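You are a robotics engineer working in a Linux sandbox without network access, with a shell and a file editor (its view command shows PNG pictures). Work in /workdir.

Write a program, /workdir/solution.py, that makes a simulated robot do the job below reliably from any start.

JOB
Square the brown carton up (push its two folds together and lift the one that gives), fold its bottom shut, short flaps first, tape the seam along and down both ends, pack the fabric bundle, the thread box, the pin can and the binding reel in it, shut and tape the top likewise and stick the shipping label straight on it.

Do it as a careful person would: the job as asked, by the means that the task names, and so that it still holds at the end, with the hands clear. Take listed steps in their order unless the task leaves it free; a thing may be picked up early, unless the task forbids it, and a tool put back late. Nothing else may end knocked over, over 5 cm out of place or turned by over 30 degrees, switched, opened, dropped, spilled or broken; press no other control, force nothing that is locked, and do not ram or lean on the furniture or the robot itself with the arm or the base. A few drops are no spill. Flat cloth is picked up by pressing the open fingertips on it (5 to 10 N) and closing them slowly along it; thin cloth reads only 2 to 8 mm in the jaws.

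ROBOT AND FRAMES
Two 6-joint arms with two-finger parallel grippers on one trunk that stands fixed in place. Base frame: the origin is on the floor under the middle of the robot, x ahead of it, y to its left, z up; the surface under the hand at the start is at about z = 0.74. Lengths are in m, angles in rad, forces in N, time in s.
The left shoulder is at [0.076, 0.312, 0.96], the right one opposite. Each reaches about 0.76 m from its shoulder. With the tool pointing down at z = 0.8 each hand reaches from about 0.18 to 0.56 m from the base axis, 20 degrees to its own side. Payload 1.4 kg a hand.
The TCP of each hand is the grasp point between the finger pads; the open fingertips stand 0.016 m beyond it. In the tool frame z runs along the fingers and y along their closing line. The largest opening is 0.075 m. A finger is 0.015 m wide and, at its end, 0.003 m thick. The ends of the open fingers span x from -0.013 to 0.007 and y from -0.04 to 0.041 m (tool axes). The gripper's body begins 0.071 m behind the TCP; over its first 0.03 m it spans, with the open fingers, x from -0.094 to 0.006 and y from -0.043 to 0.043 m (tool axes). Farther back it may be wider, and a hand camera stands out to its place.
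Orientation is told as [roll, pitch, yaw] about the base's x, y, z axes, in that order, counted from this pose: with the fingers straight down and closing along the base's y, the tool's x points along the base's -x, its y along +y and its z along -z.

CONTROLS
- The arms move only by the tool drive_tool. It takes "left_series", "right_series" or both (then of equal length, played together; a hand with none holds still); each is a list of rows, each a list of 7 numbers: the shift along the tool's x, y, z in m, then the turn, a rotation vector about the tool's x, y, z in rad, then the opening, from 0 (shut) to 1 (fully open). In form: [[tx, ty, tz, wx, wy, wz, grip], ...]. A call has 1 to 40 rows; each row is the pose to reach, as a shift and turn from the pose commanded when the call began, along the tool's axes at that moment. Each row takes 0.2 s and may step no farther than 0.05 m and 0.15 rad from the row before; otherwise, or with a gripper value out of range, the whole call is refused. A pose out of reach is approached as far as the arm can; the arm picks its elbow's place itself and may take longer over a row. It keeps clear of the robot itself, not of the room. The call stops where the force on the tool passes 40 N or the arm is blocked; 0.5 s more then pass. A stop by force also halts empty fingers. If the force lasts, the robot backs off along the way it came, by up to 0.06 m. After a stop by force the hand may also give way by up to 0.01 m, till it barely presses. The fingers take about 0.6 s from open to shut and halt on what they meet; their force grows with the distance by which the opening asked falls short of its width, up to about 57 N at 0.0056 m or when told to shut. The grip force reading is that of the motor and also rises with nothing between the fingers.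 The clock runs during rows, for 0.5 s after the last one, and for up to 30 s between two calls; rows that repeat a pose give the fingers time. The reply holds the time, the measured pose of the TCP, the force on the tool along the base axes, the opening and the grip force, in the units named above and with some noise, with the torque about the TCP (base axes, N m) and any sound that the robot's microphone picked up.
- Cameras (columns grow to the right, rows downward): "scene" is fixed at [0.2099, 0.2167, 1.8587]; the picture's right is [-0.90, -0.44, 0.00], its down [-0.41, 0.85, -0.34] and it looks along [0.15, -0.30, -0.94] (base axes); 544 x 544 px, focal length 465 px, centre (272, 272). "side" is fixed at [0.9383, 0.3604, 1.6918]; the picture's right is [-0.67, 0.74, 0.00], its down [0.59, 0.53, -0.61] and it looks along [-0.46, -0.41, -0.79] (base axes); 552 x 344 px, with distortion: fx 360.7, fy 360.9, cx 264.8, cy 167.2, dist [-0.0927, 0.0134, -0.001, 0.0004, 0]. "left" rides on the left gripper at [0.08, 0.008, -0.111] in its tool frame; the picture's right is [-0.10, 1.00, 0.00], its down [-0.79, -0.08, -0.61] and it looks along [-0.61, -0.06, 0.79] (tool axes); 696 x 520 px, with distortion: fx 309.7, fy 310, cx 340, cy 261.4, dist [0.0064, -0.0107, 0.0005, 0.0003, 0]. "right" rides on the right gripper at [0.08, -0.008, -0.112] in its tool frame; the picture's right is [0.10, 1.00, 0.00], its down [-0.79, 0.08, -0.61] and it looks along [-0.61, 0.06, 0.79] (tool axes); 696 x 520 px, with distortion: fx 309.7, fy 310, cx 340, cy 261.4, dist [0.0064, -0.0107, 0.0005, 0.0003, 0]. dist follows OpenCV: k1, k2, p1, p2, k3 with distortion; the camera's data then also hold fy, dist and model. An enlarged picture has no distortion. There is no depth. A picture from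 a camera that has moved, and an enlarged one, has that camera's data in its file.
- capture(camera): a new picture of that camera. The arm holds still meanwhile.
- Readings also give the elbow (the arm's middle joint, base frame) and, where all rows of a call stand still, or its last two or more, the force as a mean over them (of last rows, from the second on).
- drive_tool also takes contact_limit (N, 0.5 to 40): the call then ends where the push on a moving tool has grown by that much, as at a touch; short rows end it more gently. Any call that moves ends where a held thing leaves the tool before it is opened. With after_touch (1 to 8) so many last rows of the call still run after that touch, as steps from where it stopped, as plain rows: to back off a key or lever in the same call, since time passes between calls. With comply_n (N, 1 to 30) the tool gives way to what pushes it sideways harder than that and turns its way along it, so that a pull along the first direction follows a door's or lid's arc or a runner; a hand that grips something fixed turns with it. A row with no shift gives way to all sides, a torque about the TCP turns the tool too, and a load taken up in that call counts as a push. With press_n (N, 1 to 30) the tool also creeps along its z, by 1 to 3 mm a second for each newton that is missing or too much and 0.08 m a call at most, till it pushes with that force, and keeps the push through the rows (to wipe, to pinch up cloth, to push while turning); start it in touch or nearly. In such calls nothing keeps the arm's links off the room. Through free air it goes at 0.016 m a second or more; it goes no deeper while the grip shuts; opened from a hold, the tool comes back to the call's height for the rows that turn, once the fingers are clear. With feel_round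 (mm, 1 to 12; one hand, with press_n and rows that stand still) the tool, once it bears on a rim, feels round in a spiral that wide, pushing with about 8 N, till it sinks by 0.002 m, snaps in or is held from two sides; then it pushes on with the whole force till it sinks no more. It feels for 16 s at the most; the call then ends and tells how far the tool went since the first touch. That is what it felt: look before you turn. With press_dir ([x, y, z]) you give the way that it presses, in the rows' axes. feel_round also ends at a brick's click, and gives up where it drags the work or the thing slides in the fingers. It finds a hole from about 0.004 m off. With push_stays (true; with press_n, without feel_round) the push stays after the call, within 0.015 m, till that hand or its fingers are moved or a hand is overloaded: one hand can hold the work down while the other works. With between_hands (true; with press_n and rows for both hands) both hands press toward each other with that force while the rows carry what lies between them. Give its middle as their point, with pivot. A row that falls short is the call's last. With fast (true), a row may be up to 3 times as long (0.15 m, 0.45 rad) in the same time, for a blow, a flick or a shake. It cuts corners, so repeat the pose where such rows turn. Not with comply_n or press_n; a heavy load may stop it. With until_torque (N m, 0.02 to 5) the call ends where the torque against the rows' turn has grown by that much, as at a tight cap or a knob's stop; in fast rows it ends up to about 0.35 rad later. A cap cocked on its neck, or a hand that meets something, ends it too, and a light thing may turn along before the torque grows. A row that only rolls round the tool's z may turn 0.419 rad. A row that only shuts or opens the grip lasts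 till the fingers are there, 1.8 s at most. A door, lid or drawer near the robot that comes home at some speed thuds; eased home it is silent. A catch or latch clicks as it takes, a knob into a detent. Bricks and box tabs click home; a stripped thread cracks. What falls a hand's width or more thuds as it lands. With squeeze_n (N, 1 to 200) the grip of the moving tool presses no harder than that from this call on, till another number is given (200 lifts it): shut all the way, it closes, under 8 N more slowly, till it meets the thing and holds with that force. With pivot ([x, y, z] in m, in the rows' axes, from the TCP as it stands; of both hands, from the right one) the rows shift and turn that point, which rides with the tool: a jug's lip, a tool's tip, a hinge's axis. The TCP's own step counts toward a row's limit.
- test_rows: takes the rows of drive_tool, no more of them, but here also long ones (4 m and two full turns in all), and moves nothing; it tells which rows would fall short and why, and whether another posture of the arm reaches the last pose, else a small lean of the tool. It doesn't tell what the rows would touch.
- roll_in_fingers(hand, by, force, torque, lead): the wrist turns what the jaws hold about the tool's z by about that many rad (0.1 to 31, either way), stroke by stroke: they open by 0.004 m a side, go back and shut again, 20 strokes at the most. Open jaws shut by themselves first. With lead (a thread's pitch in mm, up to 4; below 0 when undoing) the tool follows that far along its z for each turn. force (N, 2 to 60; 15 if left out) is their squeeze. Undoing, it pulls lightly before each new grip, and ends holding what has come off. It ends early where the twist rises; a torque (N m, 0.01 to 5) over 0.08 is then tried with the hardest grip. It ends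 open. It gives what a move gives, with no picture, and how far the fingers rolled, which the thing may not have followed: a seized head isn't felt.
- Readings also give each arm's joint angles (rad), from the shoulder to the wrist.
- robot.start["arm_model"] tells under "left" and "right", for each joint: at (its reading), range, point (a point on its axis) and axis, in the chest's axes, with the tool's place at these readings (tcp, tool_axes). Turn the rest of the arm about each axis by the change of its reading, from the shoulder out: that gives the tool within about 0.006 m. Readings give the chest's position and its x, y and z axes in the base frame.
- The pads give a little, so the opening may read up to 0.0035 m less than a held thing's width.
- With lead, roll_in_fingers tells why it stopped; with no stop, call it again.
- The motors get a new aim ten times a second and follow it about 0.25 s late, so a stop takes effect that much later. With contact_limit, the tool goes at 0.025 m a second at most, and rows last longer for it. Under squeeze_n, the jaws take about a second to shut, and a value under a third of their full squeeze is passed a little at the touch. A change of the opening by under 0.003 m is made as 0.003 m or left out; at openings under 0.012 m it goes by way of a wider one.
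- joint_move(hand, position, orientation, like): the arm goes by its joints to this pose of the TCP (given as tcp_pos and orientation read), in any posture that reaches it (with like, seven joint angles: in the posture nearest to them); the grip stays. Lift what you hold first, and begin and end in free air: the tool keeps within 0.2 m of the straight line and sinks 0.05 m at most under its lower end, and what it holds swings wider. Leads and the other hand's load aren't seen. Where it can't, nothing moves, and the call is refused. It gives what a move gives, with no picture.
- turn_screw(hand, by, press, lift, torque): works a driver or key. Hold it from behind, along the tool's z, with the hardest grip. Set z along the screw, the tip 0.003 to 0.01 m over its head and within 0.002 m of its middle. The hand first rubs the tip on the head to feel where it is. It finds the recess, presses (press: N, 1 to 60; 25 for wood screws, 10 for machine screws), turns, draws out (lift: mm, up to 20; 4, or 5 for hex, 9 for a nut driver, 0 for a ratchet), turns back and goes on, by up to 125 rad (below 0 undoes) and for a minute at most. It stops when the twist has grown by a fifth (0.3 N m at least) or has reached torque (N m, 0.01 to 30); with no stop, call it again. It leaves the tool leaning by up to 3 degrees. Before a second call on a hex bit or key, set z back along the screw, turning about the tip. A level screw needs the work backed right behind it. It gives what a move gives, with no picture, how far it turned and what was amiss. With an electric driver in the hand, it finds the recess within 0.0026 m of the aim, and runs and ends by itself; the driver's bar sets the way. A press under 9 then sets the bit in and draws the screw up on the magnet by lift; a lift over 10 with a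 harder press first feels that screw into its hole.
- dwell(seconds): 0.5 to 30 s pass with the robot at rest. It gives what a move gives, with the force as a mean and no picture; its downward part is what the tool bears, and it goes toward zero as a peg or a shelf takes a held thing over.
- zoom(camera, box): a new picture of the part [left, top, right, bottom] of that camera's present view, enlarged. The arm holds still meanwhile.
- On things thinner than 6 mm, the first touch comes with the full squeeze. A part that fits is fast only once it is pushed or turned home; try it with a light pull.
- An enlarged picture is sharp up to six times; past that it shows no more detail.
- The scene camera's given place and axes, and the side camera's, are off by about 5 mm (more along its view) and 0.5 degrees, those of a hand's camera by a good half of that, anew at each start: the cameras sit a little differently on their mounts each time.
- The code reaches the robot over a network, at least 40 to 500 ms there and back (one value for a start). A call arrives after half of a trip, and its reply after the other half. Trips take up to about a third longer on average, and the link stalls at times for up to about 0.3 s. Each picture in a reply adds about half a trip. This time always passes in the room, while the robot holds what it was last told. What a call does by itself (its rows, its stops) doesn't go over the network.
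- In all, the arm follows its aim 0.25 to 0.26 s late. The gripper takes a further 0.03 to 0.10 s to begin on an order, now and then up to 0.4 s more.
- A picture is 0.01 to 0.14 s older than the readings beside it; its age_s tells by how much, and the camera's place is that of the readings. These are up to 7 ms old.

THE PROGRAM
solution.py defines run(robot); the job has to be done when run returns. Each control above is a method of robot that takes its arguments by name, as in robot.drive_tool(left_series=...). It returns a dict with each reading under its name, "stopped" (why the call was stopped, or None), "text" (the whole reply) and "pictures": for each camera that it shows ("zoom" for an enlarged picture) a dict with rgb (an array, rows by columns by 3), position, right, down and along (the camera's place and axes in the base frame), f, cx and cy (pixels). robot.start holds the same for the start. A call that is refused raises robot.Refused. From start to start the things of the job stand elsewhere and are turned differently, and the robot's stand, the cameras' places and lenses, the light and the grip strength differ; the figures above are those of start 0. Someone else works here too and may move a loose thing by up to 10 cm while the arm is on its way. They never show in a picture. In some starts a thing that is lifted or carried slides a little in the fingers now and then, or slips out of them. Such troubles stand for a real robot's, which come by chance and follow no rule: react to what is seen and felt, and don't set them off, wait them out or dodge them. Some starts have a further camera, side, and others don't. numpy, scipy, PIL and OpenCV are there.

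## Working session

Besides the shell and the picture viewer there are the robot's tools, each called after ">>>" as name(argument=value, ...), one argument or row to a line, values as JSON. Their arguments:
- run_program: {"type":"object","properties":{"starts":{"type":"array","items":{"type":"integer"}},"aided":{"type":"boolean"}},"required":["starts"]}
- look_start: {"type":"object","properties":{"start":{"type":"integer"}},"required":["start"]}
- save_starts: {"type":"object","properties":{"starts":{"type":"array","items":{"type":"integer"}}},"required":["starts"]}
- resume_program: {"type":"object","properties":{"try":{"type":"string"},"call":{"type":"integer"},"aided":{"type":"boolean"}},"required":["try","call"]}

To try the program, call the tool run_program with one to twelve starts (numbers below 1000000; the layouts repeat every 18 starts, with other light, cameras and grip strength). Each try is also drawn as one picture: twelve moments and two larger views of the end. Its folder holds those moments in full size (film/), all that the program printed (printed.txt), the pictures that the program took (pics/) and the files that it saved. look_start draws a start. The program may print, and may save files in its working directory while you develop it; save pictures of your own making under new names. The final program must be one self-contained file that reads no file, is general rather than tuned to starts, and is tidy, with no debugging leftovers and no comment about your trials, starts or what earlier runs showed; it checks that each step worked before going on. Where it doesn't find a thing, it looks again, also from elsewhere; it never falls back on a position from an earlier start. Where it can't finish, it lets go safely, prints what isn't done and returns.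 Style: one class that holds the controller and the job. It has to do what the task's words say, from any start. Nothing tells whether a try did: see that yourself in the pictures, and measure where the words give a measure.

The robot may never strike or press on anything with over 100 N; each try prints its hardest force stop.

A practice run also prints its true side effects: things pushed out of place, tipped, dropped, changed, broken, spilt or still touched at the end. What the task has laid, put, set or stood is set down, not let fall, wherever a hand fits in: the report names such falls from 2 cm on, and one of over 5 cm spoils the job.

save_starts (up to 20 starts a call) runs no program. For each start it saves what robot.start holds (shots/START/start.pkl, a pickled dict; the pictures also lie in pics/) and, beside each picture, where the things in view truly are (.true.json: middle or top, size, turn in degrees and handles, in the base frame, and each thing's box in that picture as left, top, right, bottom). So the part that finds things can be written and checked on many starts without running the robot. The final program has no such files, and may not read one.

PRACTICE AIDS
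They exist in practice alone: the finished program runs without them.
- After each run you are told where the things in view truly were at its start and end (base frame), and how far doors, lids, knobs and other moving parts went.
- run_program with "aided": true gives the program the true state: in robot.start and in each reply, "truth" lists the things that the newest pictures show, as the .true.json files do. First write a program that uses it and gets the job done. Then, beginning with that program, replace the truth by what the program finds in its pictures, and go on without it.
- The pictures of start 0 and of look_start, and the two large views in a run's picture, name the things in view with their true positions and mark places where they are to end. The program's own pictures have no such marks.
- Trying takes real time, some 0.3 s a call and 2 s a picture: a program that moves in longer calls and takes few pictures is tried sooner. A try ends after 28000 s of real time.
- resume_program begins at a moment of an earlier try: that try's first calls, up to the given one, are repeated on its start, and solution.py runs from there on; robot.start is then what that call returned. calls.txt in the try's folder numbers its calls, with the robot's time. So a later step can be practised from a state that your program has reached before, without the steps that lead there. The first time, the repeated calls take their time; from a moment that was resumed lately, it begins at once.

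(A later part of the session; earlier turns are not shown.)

```bash
cd /workdir && cat src/d_ctl.py
```

```text
def require(condition, complaint):
    if not condition:
        raise RuntimeError(complaint)


class Packer:
    """The controller of both arms, what it knows of the table, and the job."""

    def __init__(self, robot):
        self.robot = robot
        self.readings = dict(robot.start)
        self.arm_error = {hand: np.zeros(12) for hand in SIDE}
        self.lag = {hand: np.zeros(6) for hand in SIDE}
        self.way, self.sent, self.adrift = {}, {}, set()
        for hand in SIDE:
            self.take_over(hand, min(self.opening(hand) / JAWS, 1))
        views = {camera: view_of(robot.start['pictures'][camera]) for camera in ('scene', *SIDE)}
        self.mount = {hand: on(inverse(self.pose(hand)), Pose(*views[hand][:2])) for hand in SIDE}
        self.whole, self.scene_error = views['scene'], np.zeros(6)
        self.sounds = ''
        self.load = dict.fromkeys(SIDE)  # the name of what a hand carries, and the grasp on it
        self.things, self.last_seen = {}, {}
        self.carton = self.edge = self.room = self.zone = None
        self.bench = self.flat_spot = self.gun_home = self.gun_spot = None

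    # ------------------------------------------------------------ moving

    def call(self, control, **arguments):
        reply = getattr(self.robot, control)(**arguments)
        self.readings.update(reply)
        self.sounds += ''.join(line for line in reply.get('text', '').splitlines() if 'heard' in line)
        return reply

    def read_joints(self, hand):
        return np.delete(vec(*self.readings[hand + '_joint angles']), 2)

    def pose(self, hand):
        return truly(hand, self.read_joints(hand), self.arm_error[hand])

    def opening(self, hand):
        return self.readings[hand + '_opening']

    def take_over(self, hand, grip):
        """Goes on from where the arm stands; its aim is not known exactly till it is parked."""
        self.way[hand] = Way(*self.pose(hand), grip)
        self.sent[hand] = np.append(self.read_joints(hand), grip)
        self.adrift.add(hand)

    def deflection(self, hand, q, force, at):
        """How far the joints yield to this force and to the gun's weight."""
        pose, points, axes = chain(hand, q)
        moments = np.cross(pose.p + pose.R @ at - points, force)
        if self.load[hand] and self.load[hand][0] == GUN:
            gun = on(pose, inverse(self.load[hand][1]))
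            moments += np.cross(gun.p + gun.R @ vec(.05, .01, GUN_MIDDLE) - points, Z * GUN_WEIGHT)
        return (moments * axes).sum(1) / STIFFNESS

    def midway(self, hand, goal, share, by_joints):
        """The joint angles part of the way to a waypoint, and the aim that holds them there."""
        start, error = self.way[hand], self.arm_error[hand]
        if by_joints:
            pose = forward(hand, solve(hand, start) * (1 - share) + solve(hand, goal) * share)
        else:
            pose = between(start, goal, share)
        q = solve(hand, shifted(pose, -error[6:9] - pose.R @ error[9:]))
        force = start.force * (1 - share) + goal.force * share
        return q, q + self.deflection(hand, q, force, goal.at) - error[:6]

    def tcp(self, hand, aim):
        return on(forward(hand, aim[:6]), Pose(TIP_TO_TCP, np.eye(3)))

    def rows_needed(self, hand, aims, step):
        poses = [self.tcp(hand, aim) for aim in aims]
        widest = max(max(norm(a.p - b.p) / step, norm(rotation_vector(a.R @ b.R.T)) / min(step * 8, .14))
                     for a, b in zip(poses, poses[1:]))
        return int(widest * (len(poses) - 1)) + 1

    def move(self, *stations, step=.02, by_joints=False, **options):
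        """Takes the hands through stations, each a dict with a waypoint for every hand that moves."""
        aims = {hand: [self.sent[hand]] for hand in stations[0]}
        for hand, goal in itertools.chain(*[station.items() for station in stations]):
            nearest = forward(hand, np.clip(solve(hand, goal), LOWEST, HIGHEST))
            require(norm(nearest.p - goal.p) < .015, f'a pose is out of reach of the {hand} hand')
        for station in stations:
            count = max(self.rows_needed(hand, [self.midway(hand, goal, i / 6, by_joints)[1] for i in range(7)], step)
                        for hand, goal in station.items())
            for hand, goal in station.items():
                before, grip = self.midway(hand, goal, 0, False)[0], self.way[hand].grip
                goal = goal._replace(grip=grip) if goal.grip is None else goal
                for share in np.arange(1, count + 1) / count:
                    q, aim = self.midway(hand, goal, share, by_joints)
                    self.lag[hand] = np.clip(self.lag[hand] + 2 * (q - before), -FRICTION_LAG, FRICTION_LAG)
                    aims[hand].append(np.append(np.clip(aim + self.lag[hand], LOWEST, HIGHEST),
                                                grip + (goal.grip - grip) * share))
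                    before = q
                self.way[hand] = goal
        self.play(aims, options)

    def play(self, aims, options):
        """Sends lists of joint aims, each with a grip, as rows that are short enough."""
        rows = []
        for i in range(1, len(next(iter(aims.values())))):
            parts = max(self.rows_needed(hand, aim[i - 1:i + 1], .048) for hand, aim in aims.items())
            rows += [{hand: aim[i - 1] + (aim[i] - aim[i - 1]) * (k + 1) / parts for hand, aim in aims.items()}
                     for k in range(parts)]
        for first in range(0, len(rows), 40):
            series = {}
            for hand in aims:
                start = inverse(self.tcp(hand, self.sent[hand]))
                steps = [(on(start, self.tcp(hand, row[hand])), row[hand]) for row in rows[first:first + 40]]
                series[hand + '_series'] = [np.r_[pose.p, rotation_vector(pose.R), np.clip(aim[6], 0, 1)].tolist()
                                            for pose, aim in steps]
                self.sent[hand] = steps[-1][1]
            stopped = self.call('drive_tool', **series, **options)['stopped']
            for hand in aims if stopped else ():
                self.take_over(hand, 0 if self.load[hand] else min(self.opening(hand) / JAWS, 1))
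            require(not stopped, f'a move was stopped: {stopped}')

    def go(self, hand, *ways, **options):
        self.move(*[{hand: way} for way in ways], **options)

    def both(self, *makers, **options):
        """Moves both hands through the waypoints that each maker gives for a hand."""
        self.move(*[{hand: maker(hand) for hand in SIDE} for maker in makers], **options)

    def grip(self, hands, opening, newtons=200):
        self.move({hand: self.way[hand]._replace(grip=opening) for hand in hands}, squeeze_n=newtons)

    def posts(self, *skipped):
        """Cylinders that cover the trunk and all that is on the table."""
        posts = [TRUNK]
        posts += [carried(pose, POSTS[name]) for name, pose in self.things.items() if name not in skipped]
        if self.carton and 'carton' not in skipped:
            posts.append(carton_posts(self.carton))
        return np.vstack(posts)

    def balls(self, hand, q, grip):
        """Balls that cover an arm and its load."""
        balls = arm_balls(hand, q, grip)
        if not self.load[hand]:
            return balls
        name, grasp = self.load[hand]
        return np.vstack([balls, carried(on(forward(hand, q), inverse(grasp)), BALLS[name])])

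    def route(self, hand, goal, other_way):
        """Waypoints that lead a hand by its joints to a goal without touching anything."""
        start, posts = self.way[hand], self.posts()
        grip = max(start.grip, goal.grip or 0)
        other = self.balls(OTHER[hand], solve(OTHER[hand], other_way), 1)

        def room(q):
            balls = self.balls(hand, q, grip)
            return min((balls[:, 2] - balls[:, 3]).min() - TABLE, post_gap(balls, posts),
                       ball_gap(balls, other) - .02)

        ends = [(q, room(q)) for q in (solve(hand, start), solve(hand, goal))]

        def shortfall(vias):
            knots = [ends[0][0], *[solve(hand, via) for via in vias], ends[1][0]]
            path = np.vstack([np.linspace(a, b, int(abs(b - a).max() / .1) + 3) for a, b in zip(knots, knots[1:])])
            return max(min(.03, *[free - .004 + .08 * norm(q - end) for end, free in ends]) - room(q) for q in path)

        def lifted(way, up, back):
            return eased(hand, Way(way.p + Z * up - outward(hand, way.p) * back, way.R))

        middle = Way(*forward(hand, (ends[0][0] + ends[1][0]) / 2))
        choices = [[]] + [[lifted(way, up, back) for way in ways]
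                          for up, back in ((.04, 0), (.05, .05), (.1, .02), (.1, .1), (.16, .06), (.22, .1))
                          for ways in ([goal], [start], [start, goal], [start, middle, goal])]
        tried = []
        for vias in choices:
            if not vias or margin(hand, *vias) > 0:
                tried.append((shortfall(vias), vias))
                if tried[-1][0] <= 0:
                    break
        lack, vias = min(tried, key=lambda pair: pair[0])
        require(lack < .022, f'there is no free way for the {hand} hand')
        return [*vias, goal]

    def travel(self, **goals):
        """Takes hands through free air to their goals."""
        routes = {hand: self.route(hand, goal, goals.get(OTHER[hand], self.way[OTHER[hand]]))
                  for hand, goal in goals.items()}
        self.move(*[{hand: route[min(i, len(route) - 1)] for hand, route in routes.items()}
                    for i in range(max(map(len, routes.values())))],
                  step=.03 if any(self.load[hand] for hand in goals) else .045, by_joints=True)

    def park(self, *hands):
        """Takes hands out of the scene camera's view of the table."""
        away = {hand: parked(hand) for hand in hands or SIDE if norm(self.way[hand].p - parked(hand).p) > .001}
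        if away:
            self.travel(**away)
        for hand in self.adrift & set(away):
            tcp = self.tcp(hand, self.sent[hand])
            self.call('joint_move', hand=hand, position=tcp.p.tolist(),
                      orientation=Rotation.from_matrix(tcp.R @ DOWN).as_euler('xyz').tolist(),
                      like=np.insert(self.sent[hand][:6], 2, 0).tolist())
            self.adrift.remove(hand)

    # ------------------------------------------------------------ seeing

    def zoom(self, *box):
        return self.call('zoom', camera='scene', box=[int(v) for v in box])['pictures']['zoom']

    def close_up(self, point, half):
        size = vec(*self.whole.image.shape[1::-1])
        reach = size / size.min() * min(half * self.whole.focal[0] / norm(self.whole.p - point), size.min() / 2)
        middle = np.clip(project(self.whole, point), reach, size - reach)
        return nudged(view_of(self.zoom(*(middle - reach), *(middle + reach))), self.scene_error)

    def overview(self):
        """The scene camera's whole view, put together from its enlarged quarters."""
        rows, columns = (n // 2 for n in self.whole.image.shape[:2])
        tiles = [[self.zoom(x, y, x + columns, y + rows) for x in (0, columns)] for y in (0, rows)]
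        rgb = np.vstack([np.hstack([tile['rgb'] for tile in row]) for row in tiles])
        return nudged(view_of({**tiles[0][0], 'rgb': rgb}), self.scene_error)

    def hand_view(self, hand):
        view = view_of(self.call('capture', camera=hand)['pictures'][hand])
        return view._replace(**on(self.pose(hand), self.mount[hand])._asdict())

    def unhidden(self, view):
        """The mask of the pixels that no arm hides."""
        mask = np.ones(view.image.shape[:2], np.uint8)
        for hand in SIDE:
            balls = self.balls(hand, solve(hand, self.pose(hand)), self.opening(hand) / JAWS)
            depths = (balls[:, :3] - view.p) @ view.R[:, 2]
            for pixel, depth, radius in zip(project(view, balls[:, :3]), depths, balls[:, 3]):
                if depth > .07:
                    cv2.circle(mask, tuple(map(int, pixel)), int((radius + .003) * view.focal[0] / depth) + 6, 0, -1)
        return mask

    def over_table(self, points):
        """How far points lie behind the table's edge."""
        return points[..., 0] - self.edge[0] - self.edge[1] * points[..., 1]

    def usable(self, view):
        """The mask of the pixels in which brown card can be told from what lies behind it."""
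        pixels = np.dstack(np.indices(view.image.shape[:2])[::-1]).astype(float)
        return self.unhidden(view) * (self.over_table(ground(view, pixels, TABLE)) > .008)

    def viewpoints(self, hand, target, count):
        """Poses, as unlike one another as can be, from which a hand's camera sees a target."""
        posts, mount, found = self.posts(), self.mount[hand], []
        sight = mount.R @ unit(vec(0, -.25, 1))
        swing = bearing(outward(hand, target))
        for pitch, swerve, roll, distance in itertools.product(
                (0, -20, -40, -55), (-35, 0, 35), (-100, -50, 0, 50, 100), (.3, .38)):
            R = turn(Z, swing) @ turn(Y, pitch) @ turn(X, swerve) @ DOWN @ turn(Z, roll)
            way = Way(target - R @ (mount.p + sight * distance), R, 1)
            balls = hand_balls(way, 1)
            if (margin(hand, way) > .15 and (R @ sight)[2] < -.6 and way.p[0] > .27 and balls[:, 0].max() < .66
                    and balls[:, 2].min() > TABLE + .12 and post_gap(balls, posts) > .04):
                found.append((solve(hand, way) * vec(1, 1, 1, 1.5, 2, 1), way))
        chosen = found[:1]
        while len(chosen) < min(count, len(found)):
            chosen.append(max(found, key=lambda pair: min(norm(pair[0] - q) for q, _ in chosen)))
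        return [way for _, way in sorted(chosen, key=lambda pair: pair[0][5])]

    def note(self, name, view, middle=vec(.5, 0, 0), half=vec(.35, .7)):
        pose = detect(name, view, middle, half)
        if pose:
            self.things[name], self.last_seen[name] = pose, view
        return pose

    def survey(self, names):
        """Finds things anywhere on the table, if need be with a hand's camera."""
        self.park()
        view = self.overview()
        for name in [name for name in names if not self.note(name, view)]:
            self.things.pop(name, None)
            self.search(name)
        return view

    def search(self, name):
        for hand in sorted(SIDE, key=lambda hand: hand != HANDLER[name]):
            for x, y in itertools.product((.4, .58), (.1, .3, .5)):
                for way in self.viewpoints(hand, vec(x, y * SIDE[hand], TABLE), 1):
                    self.travel(**{hand: way})
                    if self.note(name, self.hand_view(hand), vec(x, y * SIDE[hand], 0), vec(.25, .25)):
                        return self.park()
            self.park()
        raise RuntimeError(f'the {name} is nowhere to be seen')

    def find(self, name):
        """Where a thing is now."""
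        before = self.things.get(name)
        if not (before and self.note(name, self.close_up(before.p, .2), before.p, vec(.2, .2))):
            self.survey([name])
        return self.things[name]

    def look_closely(self, hand, name):
        """Corrects a thing's place by the hand's camera, which has to show it as it was last seen."""
        middle = place(self.things[name], GUN_HUB if name == GUN else Z * ITEMS[name][2])
        view = self.hand_view(hand)
        known = plan_of(self.last_seen[name], middle, vec(.042, .042), middle[2])
        seen, usable = (plan_of(view._replace(image=image), middle, vec(.066, .066), middle[2]).image
                        for image in (view.image, self.unhidden(view)))
        score, shift = likeness(known.image, seen, usable > 0)
        require(score > .5, f'the {name} has moved')
        self.things[name] = shifted(self.things[name], shift)

    def find_carton(self, *guesses, turns=(-12, -6, 0, 6, 12), far=.08):
        """The carton's pose, from the guess that comes nearest to what the scene camera shows."""
        self.park()
        view = self.last_seen['carton'] = self.close_up(guesses[0].p, .2 + far)
        tries = [changed(guess, 0, 0, yaw) for guess in guesses for yaw in turns]
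        self.carton, fit = fit_carton(view, tries, self.usable(view), far)
        if fit < .7 and far < .2:
            return self.find_carton(*guesses, turns=range(-60, 61, 5), far=.2)
        require(fit > .6, 'the carton does not look as it should')
        return self.carton

    def map_table(self):
        """Finds the things, the table's edge, the flat carton, and how much room each spot has."""
        view = self.survey([*ITEMS, GUN, LABEL])
        plan = plan_of(view, vec(.5, 0, 0), vec(.35, .7), TABLE)
        self.edge = table_edge(plan)
        middle = (self.things[GUN].p[1] + self.things[LABEL].p[1]) / 2
        self.find_carton(on_its_side(self.edge[0] + .15, middle, 0, 2), turns=range(-60, 61, 5), far=.15)
        light = cv2.GaussianBlur(plan.image.mean(2), (0, 0), 1)
        free = (bare(plan.image) & (cv2.morphologyEx(light, cv2.MORPH_BLACKHAT, disc(9)) < .1)).astype(np.uint8)
        for x, y, _, radius in self.posts(LABEL):
            cv2.circle(free, tuple(map(int, (vec(x, y) - plan.corner)[::-1] * 1000)), int(radius * 1000) + 30, 1, -1)
        depth = self.over_table(plan.corner + np.dstack(np.indices(free.shape)) / 1000)
        free = (cv2.morphologyEx(free, cv2.MORPH_CLOSE, disc(9)) * (depth < .03) | free) * (depth > 0) * (depth < .45)
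        self.room = Plan(plan.corner, cv2.distanceTransform(free, cv2.DIST_L2, 3) / 1000)
        self.gun_home = self.things[GUN]

    def sighting(self, view, reaches):
        """The flat carton's outline in a view whose pose is only roughly known, or None."""
        def shape(x):
            return blocks_on(on(view, inverse(nudged(view, x))), blocks)

        blocks = panels(self.carton)
        usable = cv2.morphologyEx(bare(view.image).astype(np.uint8), cv2.MORPH_DILATE, disc(5))
        x, match = fit_outline(view, shape, vec(.02, .02, .02, .08, .08, .08), *card_edges(view), usable, reaches)
        good = abs(misses(view, edge_points(shape(x)), match)) < 1.5
        sound = good.sum() > max(40, .7 * len(good)) and norm(x[:3]) < .05 and norm(x[3:]) < .2
        return [part[good] for part in match] if sound else None

    def calibrate(self):
        """Finds the joints' offsets and the cameras' errors from views of the flat carton."""
        sights = []
        for hand in SIDE:
            for way in self.viewpoints(hand, self.carton.p, 8):
                self.travel(**{hand: way})
                sights.append((hand, self.read_joints(hand), self.hand_view(hand)))
            self.park()
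        before = self.carton
        require(norm(self.find_carton(before).p - before.p) < .003, 'the carton has moved')
        sights = [(*sight, self.sighting(sight[2], (36, 24, 14, 7, 3, 3))) for sight in sights]
        sights = [sight for sight in sights if sight[3]]
        scene = self.close_up(self.carton.p, .25)
        scene_match = self.sighting(scene, (6, 3, 3))
        require(scene_match and all(sum(s[0] == hand for s in sights) > 3 for hand in SIDE),
                'the cameras do not show the flat carton well')
        lens = vec(.002, .002, .004, .005, .005, .005)
        arm = np.r_[np.radians([.7, 1, 1.2, 2, 1.7, 3]), [.005] * 3, [.004] * 3, lens]
        spread = np.r_[.1, .1, 20, lens * 2, arm, arm]
        own = {hand: [view._replace(**self.mount[hand]._asdict()) for h, _, view, _ in sights if h == hand]
               for hand in SIDE}
        tips = {hand: fingertips(views, project(views[0], OPEN_TIPS)) for hand, views in own.items()}

        def errors(x):
            arms = dict(zip(SIDE, np.split(x[9:], 2)))
            points = edge_points(panels(changed(self.carton, *x[:3])))
            pixels = [misses(nudged(scene, x[3:9]), points, scene_match) / 3]
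            cameras = {hand: nudged(own[hand][0], arms[hand][12:]) for hand in SIDE}
            pixels += [misses(on(truly(hand, q, arms[hand]), cameras[hand]), points, match) / 3
                       for hand, q, _, match in sights]
            pixels += [(project(cameras[hand], OPEN_TIPS) - tips[hand]).ravel() for hand in SIDE]
            return np.r_[np.concatenate(pixels), x / spread]

        x = least_squares(errors, np.zeros(len(spread)), x_scale=spread, max_nfev=20).x
        self.scene_error = x[3:9]
        for hand, error in zip(SIDE, np.split(x[9:], 2)):
            self.arm_error[hand], self.mount[hand] = error[:12], nudged(self.mount[hand], error[12:])
```

```bash
cd /workdir && cat src/e_job.py
```

```text
    # ------------------------------------------------------------ loose things

    def room_round(self, posts):
        """How far cylinders stay from the table's edge and from what is no part of the job."""
        return (sample(self.room.image, (posts[:, :2] - self.room.corner)[:, ::-1] * 1000) - posts[:, 3]).min()

    def comfort(self, name, pose, grasp, posts):
        """How well a grasp on a thing can be reached, up to 1; below 0 it cannot."""
        way = on(pose, grasp)
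        reach = margin(HANDLER[name], way, shifted(way, Z * HOVER)) / .15
        if reach < 0:
            return -np.inf
        balls = hand_balls(way, way.grip)
        return min(reach, post_gap(balls, posts) / .01, ((balls[:, 2] - balls[:, 3]).min() - TABLE) / .004, 1)

    def best_grasp(self, name, grasps):
        posts = self.posts(name)
        return max(((self.comfort(name, self.things[name], grasp, posts), grasp) for grasp in grasps),
                   key=lambda pair: pair[0])

    def best_spot(self, name, grasp, *ignored):
        """A free place outside the work zone to set a thing down, and to take it from for its use."""
        posts, grasps = self.posts(name, *ignored), working_grasps(name)
        taken = np.vstack([posts, self.zone] + [carried(self.gun_spot, POSTS[GUN] + vec(0, 0, 0, .02)) for _ in ITEMS.keys() & {name}])
        items, spots = self.posts(name, 'carton'), []
        for x, y, yaw in itertools.product(np.arange(.3, .68, .02), np.arange(.1, .74, .02) * SIDE[HANDLER[name]],
                                           range(0, 360, 10 if name == GUN else 30)):
            spot = lying(x, y, yaw)
            covered = carried(spot, POSTS[name])
            free = min(self.room_round(covered), level_gap(covered, taken), .025) / .025
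            if free > 0 and (free := min(free, self.comfort(name, spot, grasp, posts))) > 0:
                free = min(free, max(self.comfort(name, spot, later, posts) for later in grasps[::1 + len(grasps) // 6]))
                spots.append((free + 5 * min(level_gap(covered, items), .04) - abs(y) / 3, spot))
        require(spots, f'there is no room for the {name}')
        return max(spots, key=lambda pair: pair[0])[1]

    def pick(self, name, grasps):
        """Lifts a thing that has just been found."""
        hand, width = HANDLER[name], HANDLE_WIDTH if name == GUN else ITEMS[name][1]
        comfort, grasp = self.best_grasp(name, grasps)
        require(comfort > -.5, f'the {name} cannot be grasped where it lies')
        self.travel(**{hand: shifted(on(self.things[name], grasp), Z * HOVER)})
        self.look_closely(hand, name)
        way = on(self.things[name], grasp)
        self.go(hand, shifted(way, Z * HOVER * .8), way, step=.012)
        self.grip([hand], 0, 200 if name == GUN else 12)
        require(abs(self.opening(hand) - width + .003) < .009, f'the jaws have missed the {name}')
        held = on(inverse(self.things.pop(name)), self.pose(hand))
        self.load[hand] = name, shifted(grasp, grasp.R @ ((held.p - grasp.p) @ grasp.R * vec(1, 0, 1)))
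        self.go(hand, shifted(way, Z * HOVER, grip=0), step=.012)

    def gauge_gun(self):
        """Corrects the grasp on the gun by how far it is seen to have slid and sagged in the jaws."""
        self.check_load('right')
        grasp = self.load['right'][1]
        offset = hub_offset(on(grasp, on(inverse(self.pose('right')), self.hand_view('right'))))
        require(offset is not None and norm(offset) < .03, 'the tape gun sits badly in the jaws')
        pivot = place(grasp, TIP_TO_TCP) - X * offset[0]
        R = rotation(Y * offset[2] / (GUN_HUB - pivot)[0])
        self.load['right'] = GUN, on(Pose(GUN_HUB - R @ (GUN_HUB + offset), R), grasp)

    def check_load(self, hand):
        if self.opening(hand) < .012:
            name, self.load[hand] = self.load[hand][0], None
            raise RuntimeError(f'the {name} has slipped out of the fingers')

    def put(self, hand, spot):
        """Sets what a hand carries down on the table."""
        name, grasp = self.load[hand]
        way = on(spot, grasp)._replace(grip=0)
        self.travel(**{hand: shifted(way, Z * HOVER)})
        self.check_load(hand)
        self.go(hand, way, step=.01)
        self.load[hand], self.things[name] = None, spot
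        self.go(hand, way)
        self.grip([hand], grasp.grip)
        self.go(hand, shifted(self.way[hand], Z * HOVER))

    def drag(self, start, goal, spots):
        """Slides a thing to a goal with the back of a fingertip on each of these spots of it."""
        def spot(hand, share):
            return place(between(start, goal, share), spots[hand])

        def pads(share, height, down, pull=0):
            return {hand: pad(hand, spot(hand, share) + Z * height,
                              np.tanh((spot(hand, 1) - spot(hand, 0)) / .02) * pull - Z * down) for hand in spots}

        self.travel(**pads(0, .03, 0))
        self.move(pads(0, 0, 0), pads(0, 0, 4), *[pads(share / 4, 0, 4, 1.5) for share in range(1, 5)],
                  pads(1, 0, 4), step=.01)
        self.move(pads(1, .03, 0))

    def pull_clear(self, name):
        """Slides an item that lies too far out, or too near to something, to where it can be grasped."""
        def merit(goal):
            path = np.vstack([carried(between(item, goal, share / 4), POSTS[name]) for share in range(1, 5)])
            if level_gap(path, others) < leeway or self.room_round(path) < 0:
                return -np.inf
            comfort = max(self.comfort(name, goal, grasp, others) for grasp in moving_grasps(name))
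            return max(comfort, -5) + .3 * (level_gap(path[-3:], self.zone) > .01) - 3 * norm(goal.p - item.p)

        item, others = self.things[name], self.posts(name, 'carton' if self.carton.skew < 3 else None)
        leeway = min(level_gap(carried(item, POSTS[name]), others) - .003, .005)
        goal = max((on(item, lying(far * cos(angle), far * sin(angle), 0, 0))
                    for far in (.04, .07, .1, .13) for angle in range(0, 360, 15)), key=merit)
        self.drag(item, goal, {HANDLER[name]: Z * ITEMS[name][2]})
        self.things[name] = goal
        self.park()

    def relocate(self, name):
        """Moves a thing out of the work zone, to where it lies well for its use."""
        self.find(name)
        comfort, grasp = self.best_grasp(name, moving_grasps(name))
        if comfort < .3 and name in ITEMS:
            return self.pull_clear(name)
        spot = self.best_spot(name, grasp)
        self.pick(name, [grasp])
        self.put(HANDLER[name], spot)
        self.park()

    def fetch(self, name):
        """Lifts a thing with a grasp that suits its use."""
        for _ in range(4):
            self.find(name)
            if self.best_grasp(name, working_grasps(name))[0] > .3:
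                break
            self.relocate(name)
        self.pick(name, working_grasps(name))

    # ------------------------------------------------------------ the job

    def get_bearings(self):
        self.map_table()
        self.calibrate()
        self.map_table()

    def plan_zone(self):
        """Chooses where to open the carton and where to work on it, clear of the label's feeder."""
        feeder = carried(self.things[LABEL], POSTS[LABEL])
        sheet = np.array([(x, y, 0, .04) for x in (-.09, -.03, .03, .09) for y in np.linspace(-.15, .15, 7)])
        hands = np.array([(0, .24, 0, .05), (0, -.22, 0, .05), (.06, -.23, 0, .05)])
        tumble = np.array([(x, y, 0, .04) for x in (-.04, .03, .1) for y in (-.07, 0, .07)])

        def merit(flat):
            free = min(level_gap(carried(flat, sheet), feeder), post_gap(hand_balls(poke(flat, .19, 0), .5), feeder),
                       self.over_table(carried(flat, hands)).min() - .03)
            return min(free, .02) * 10 - norm((flat.p[:2] - (.48, .01)) * (2, 1))

        self.flat_spot = max((lying(x, y, 0) for x in np.arange(.43, .51, .01) for y in np.arange(-.14, .06, .01)),
                             key=merit)
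        self.bench = max((lying(.455, y, 0) for y in np.arange(-.1, -.015, .01)),
                         key=lambda bench: min(level_gap(carried(bench, tumble), feeder), .025) * 10 + bench.p[1])
        flat = lying(*self.carton.p[:2], heading(self.carton))
        self.zone = np.vstack([(*self.bench.p, .19), carried(self.flat_spot, hands)]
                              + [carried(between(flat, self.flat_spot, share / 4), sheet) for share in range(5)])

    def make_room(self):
        self.plan_zone()
        self.gun_spot = self.best_spot(GUN, self.best_grasp(GUN, moving_grasps(GUN))[1], *ITEMS)
        needed = np.vstack([self.zone, carried(self.gun_spot, POSTS[GUN] + vec(0, 0, 0, .015))])
        for name in [*ITEMS] * 3:
            if level_gap(carried(self.things[name], POSTS[name]), needed) < .005:
                self.relocate(name)
                self.find(name)
        self.relocate(GUN)

    def slide_carton(self, goal, spots):
        for _ in range(4):
            self.find_carton(self.carton)
            if norm(self.carton.p - goal.p) < .018 and abs(heading(self.carton) - heading(goal)) < 5:
                return
            self.drag(self.carton, goal, spots)
            self.carton = goal
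        raise RuntimeError('the carton does not slide into place')

    def open_carton(self):
        """Pushes the two folds together and lifts the left one till the walls give."""
        def touching(height):
            return {'left': poke(flat, half + .007, height), 'right': shifted(stop(flat, -half - .01), Z * height)}

        def contact(hand):
            return place(on(inverse(flat), self.pose(hand)), X * .007 * (hand == 'left'))

        def push(lift, newtons):
            across = vec(0, np.sqrt((2 * half - .004) ** 2 - lift ** 2), lift)
            force = -unit(across) * newtons
            self.move({'left': poke(flat, fold + across[1], floor + lift + .001, force=force),
                       'right': stop(flat, fold, force=vec(0, -force[1], -8))}, step=.008)
            return norm(contact('left') - contact('right'))

        self.slide_carton(on_its_side(*self.flat_spot.p[:2], 0, 2),
                          {hand: vec(.004, .12 * SIDE[hand], 0) for hand in SIDE})
        flat, half = lying(*self.carton.p[:2], heading(self.carton)), HALF_LENGTH + HALF_WIDTH
        self.travel(**touching(.04))
        self.move(touching(.008), touching(-.015), step=.01)
        floor, fold = contact('left')[2], contact('right')[1]
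        push(0, 1)
        length = push(0, 8)
        require(abs(length - 2 * half) < .012, 'the fingers are not on the folds')
        gave = any(push(*step) < length - .012 for step in ((.03, 10), (.06, 15), (.09, 20), (.12, 20), (.15, 22), (.18, 26)))
        if not gave:
            push(.06, 12)
            push(0, 4)
        require(gave, 'the folds do not give')
        self.move(*[opened(flat, fold, *step) for step in ((40, 10), (60, 9), (80, 7), (100, 5))], step=.01)
        self.move(*[opened(flat, fold, *step) for step in ((80, 2), (60, 1), (45, 0), (30, 0))], step=.012)
        self.both(lambda hand: shifted(self.way[hand], vec(0, .025 * SIDE[hand], .04), force=ZERO))
        self.carton = on_its_side(*flat.p[:2], heading(self.carton), 38)
        self.find_carton(*[changed(self.carton, 0, 0, 0, skew) for skew in (-25, -12, 0, 12)])
        require(self.carton.skew > 18, 'the carton has fallen flat again')

    def stand_up(self, goal):
        """Swings the lying carton upright by its upper flap."""
        def merit(choice):
            hand, ways = choice
            free = min(post_gap(arm_balls(hand, solve(hand, way), .7), self.posts('carton')) for way in ways[:2])
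            return min(margin(hand, *ways), free * 10, .15)

        hand, ways = max(((hand, raising(hand, self.carton, goal, lean, along)) for hand in ('right', 'left')
                          for lean in (33, 22, 45) for along in (-.06 * cos(goal.skew), 0, -.06)), key=merit)
        self.travel(**{hand: ways[0]})
        self.go(hand, ways[1], step=.015)
        self.hold_card([hand])
        self.go(hand, *ways[2:-1])
        self.carton = goal
        self.grip([hand], .5)
        self.go(hand, ways[-1])

    def hold_card(self, hands):
        self.grip(hands, 0)
        require(all(.0008 < self.opening(hand) < .007 for hand in hands), 'the jaws have missed a flap')

    def erect(self):
        self.stand_up(standing(.42, self.bench.p[1], 0, self.carton.skew))
        self.find_carton(*[self.carton._replace(skew=skew) for skew in (25, 35, 45, 55)])

    def square(self):
        """Bends the walls well beyond square, since they spring back."""
        def pinches(carton, height=0):
            return lambda hand: above(hand, squaring_pinch(hand, carton), height)

        self.travel(**{hand: pinches(self.carton, .07)(hand)._replace(grip=.6) for hand in SIDE})
        self.both(pinches(self.carton), step=.015)
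        self.hold_card(SIDE)
        self.both(*[pinches(standing(.425, self.bench.p[1], 0, skew), .005) for skew in (90, 120, 152)])
        self.carton = standing(*self.bench.p[:2], 0)
        self.both(pinches(standing(.425, self.bench.p[1], 0), .005), pinches(self.carton, .015), pinches(self.carton))
        self.grip(SIDE, .5)
        self.both(pinches(self.carton, .07))
        self.find_carton(*[self.carton._replace(skew=skew) for skew in (60, 75, 85)])
        require(self.carton.skew > 76, 'the carton does not stay square')

    def fold_short_flaps(self):
        """Pushes both short flaps in at once, as far beyond level as there is room."""
        def pushes(angle, push=0, gap=0):
            return lambda hand: short_push(hand, carton, angle, push, gap)

        carton = self.carton
        last = 142 if carton.down == OPEN else 122
        self.travel(**{hand: short_push(hand, carton, 0, gap=.025) for hand in SIDE})
        self.both(pushes(0), pushes(15, 3), pushes(35, 6), pushes(60, 6), pushes(90, 5), step=.01)
        self.both(pushes(110, 4), pushes(last, 4), step=.01)
        self.both(pushes(110), pushes(85), pushes(60), pushes(40, gap=.02), step=.015)
        self.carton = carton._replace(skew=90, up=(0, last / 2, 0, last / 2))
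        self.find_carton(self.carton)

    def pinch_long_flap(self, wall):
        way = long_pinch(self.carton, wall, 0)._replace(grip=.6)
        if wall == FAR:
            way = pitched(way, hinge(self.carton, wall).R[:, 1], 10)
        self.travel(left=backed(way, .06))
        self.go('left', way, step=.015)
        self.hold_card(['left'])

    def carry_by_flap(self, wall, angle, yaw):
        """Slides the carton by its pinched flap to the middle of the bench and turns it to this yaw."""
        start = self.carton
        self.carton = standing(*self.bench.p[:2], yaw, 90, start.up, start.down)
        self.go('left', *[long_pinch(start._replace(**between(start, self.carton, share / 3)._asdict()), wall, angle)
                          for share in (1, 2, 3)], step=.01)

    def crease_long_flap(self, wall, first, last):
        self.go('left', *[long_pinch(self.carton, wall, angle, 2 + angle / 14)
                          for angle in np.linspace(first, last, 6)[1:]], step=.01)
        self.go('left', long_pinch(self.carton, wall, 62, 2), long_pinch(self.carton, wall, 45), step=.012)

    def release_long_flap(self, near_angle):
        self.grip(['left'], .3)
        self.go('left', backed(self.way['left'], .06))
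        self.carton = self.carton._replace(up=(near_angle, 85, 40, 85))
        self.find_carton(self.carton)

    def fold_far_flap(self):
        """Starts the far long flap over the short ones, which the right hand holds down."""
        self.travel(right=short_hold(self.carton, .07))
        self.go('right', short_hold(self.carton, .03), short_hold(self.carton, -.018, 4), step=.01)
        self.pinch_long_flap(FAR)
        self.go('left', *[long_pinch(self.carton, FAR, angle, 2) for angle in (25, 40, 55)], step=.01)
        self.go('right', short_hold(self.carton, .03), shifted(short_hold(self.carton, .1), -Y * .02))
        self.park('right')
        self.carry_by_flap(FAR, 55, -7)
        self.crease_long_flap(FAR, 55, 84)
        self.release_long_flap(0)

    def fold_near_flap(self):
        self.pinch_long_flap(NEAR)
        self.carry_by_flap(NEAR, 0, 18)
        self.crease_long_flap(NEAR, 0, 84)
        self.carry_by_flap(NEAR, 45, SEAM_YAW)
        self.release_long_flap(40)

    def roll(self, *points):
        """Takes the gun's roller through points: y, z, tilt, and its push ahead and down."""
        self.go('right', *[rolling(self.carton, self.load['right'][1], y, z, tilt, vec(0, ahead, -down))
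                           for y, z, tilt, ahead, down in points], step=.006)
        self.check_load('right')
        return place(on(inverse(rim(self.carton)), self.pose('right')), self.way['right'].at)

    def hold_seam(self):
        self.travel(left=seam_hold(self.carton, .075))
        self.go('left', *[seam_hold(self.carton, *step) for step in ((.035, 0), (.02, 4), (.004, 8), (.004, 20))],
                step=.008)
        require(abs(self.pose('left').p[2] - self.way['left'].p[2]) < .012, 'the long flaps do not lie level')

    def start_tape(self):
        """Rolls tape up the right end and on to the middle of the seam."""
        self.travel(right=rolling(self.carton, self.load['right'][1], -ON_END - .035, -.05, 0))
        self.gauge_gun()
        x, y, _ = self.roll((-ON_END - .03, -.05, 0, 0, 0), (-ON_END, -.05, 0, 0, 0), (-ON_END, -.05, 0, 6.5, 0))
        require(abs(y + ON_END) < .015, "the roller is not on the carton's end")
        self.carton = shifted(self.carton, self.carton.R @ vec(-x, y + ON_END, 0))
        self.roll((-ON_END, -.004, 0, 6.5, 0))
        require(any(self.roll((-ON_END, z, 0, 2.5, 0))[1] > .018 - ON_END for z in np.arange(.014, .05, .006)),
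                'the roller does not get over the edge')
        z = self.roll((.025 - ON_END, ON_TOP, 0, 1, 1), (.025 - ON_END, ON_TOP, 0, 1, 6), (-.02, ON_TOP, 0, .4, 6))[2]
        require(abs(z - ON_TOP) < .02, 'the roller is not on the seam')
        self.load['right'] = GUN, shifted(self.load['right'][1], X * (ON_TOP - z))

    def end_tape(self):
        """Rolls tape along the rest of the seam and down the left end."""
        carton = self.carton
        self.go('left', seam_hold(carton, .006), seam_hold(carton, .04), step=.01)
        self.go('left', brace(carton, .03), by_joints=True)
        self.go('left', brace(carton, .004), brace(carton, .004, 18), step=.008)
        self.roll((.04, ON_TOP, 28, .4, 6), (ON_END - .03, ON_TOP, 55, .4, 6))
        self.roll((ON_END - .012, ON_TOP, 55, 0, 2), (ON_END + .002, .003, 55, 0, .5))
        self.roll((ON_END, -.008, 55, -2, .5), (ON_END, -.012, 55, -6, .5))
        y = self.roll((ON_END, -.06, 55, -6, .5))[1]
        require(abs(y - ON_END) < .015, "the roller is not on the carton's end")

    def cut_tape(self):
        """Tilts the gun till its blade bites, and takes both hands off the carton."""
        self.sounds = ''
        for tilt in (34, 26, 18):
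            if 'snap' not in self.sounds:
                self.roll((ON_END + .003, -.062, tilt, -6, .5))
        self.roll((ON_END + .003, -.06, 35, 0, 0), (ON_END + .03, -.055, 40, 0, 0))
        self.go('right', rolling(self.carton, self.load['right'][1], ON_END + .03, .05, 45))
        self.go('left', brace(self.carton, .004), brace(self.carton, .04), step=.01)
        self.carton = self.carton._replace(up=SHUT)
        self.park('left')

    def tape(self):
        self.fetch(GUN)
        self.hold_seam()
        self.start_tape()
        self.end_tape()
        self.cut_tape()
        self.put('right', self.gun_spot)
        self.find_carton(self.carton)
        require(taped_share(self.last_seen['carton'], self.carton) > .9, 'the tape does not cover the seam')

    def straighten(self):
        """Turns the shut carton back across the bench."""
        goal = standing(*self.bench.p[:2], 0, 90, SHUT, self.carton.down)
        self.slide_carton(goal, {hand: vec(.05 * side, .078 * side, HALF_HEIGHT + CARD) for hand, side in SIDE.items()})

    def lay_on_side(self):
        """Lifts the carton off centre between two fingertips, so that it swings on to its far wall."""
        def squeezes(*where):
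            return lambda hand: squeeze(hand, frame, *where)

        upright, frame = self.carton, lying(*self.carton.p[:2], heading(self.carton))
        self.travel(**{hand: squeeze(hand, frame, -.064, .12, 35, 0, .03) for hand in SIDE})
        self.both(squeezes(-.064, .12, 35, 0), squeezes(-.064, .12, 35, 5), step=.01)
        self.both(squeezes(-.045, .2, 62, 5), step=.005)
        self.both(squeezes(0, .168, 65, 5), squeezes(.003, .142, 65, 5), step=.006)
        self.both(squeezes(.003, .143, 65, 0), squeezes(.003, .145, 65, 0, .04), step=.01)
        self.carton = on_its_side(*frame.p[:2], heading(upright), 90, SHUT)
        on_side = self.find_carton(self.carton)
        self.find_carton(upright)
        require(taped_share(self.last_seen['carton'], self.carton) < .5, 'the carton has not swung over')
        self.carton = on_side

    def stand_on_bottom(self):
        self.stand_up(standing(*self.bench.p[:2], 0, down=SHUT))
        self.find_carton(self.carton)

    def pack(self, name):
        """Sets an item down in its corner of the carton."""
        hand = HANDLER[name]
        self.fetch(name)
        ways = lowering(self.carton, *self.load[hand])
        self.travel(**{hand: ways[0]})
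        self.check_load(hand)
        self.go(hand, *ways[1:], step=.012)
        self.load[hand] = None
        self.grip([hand], (ITEMS[name][1] + .008) / JAWS)
        self.go(hand, *ways[-2::-1])
        self.find_carton(self.carton)
```

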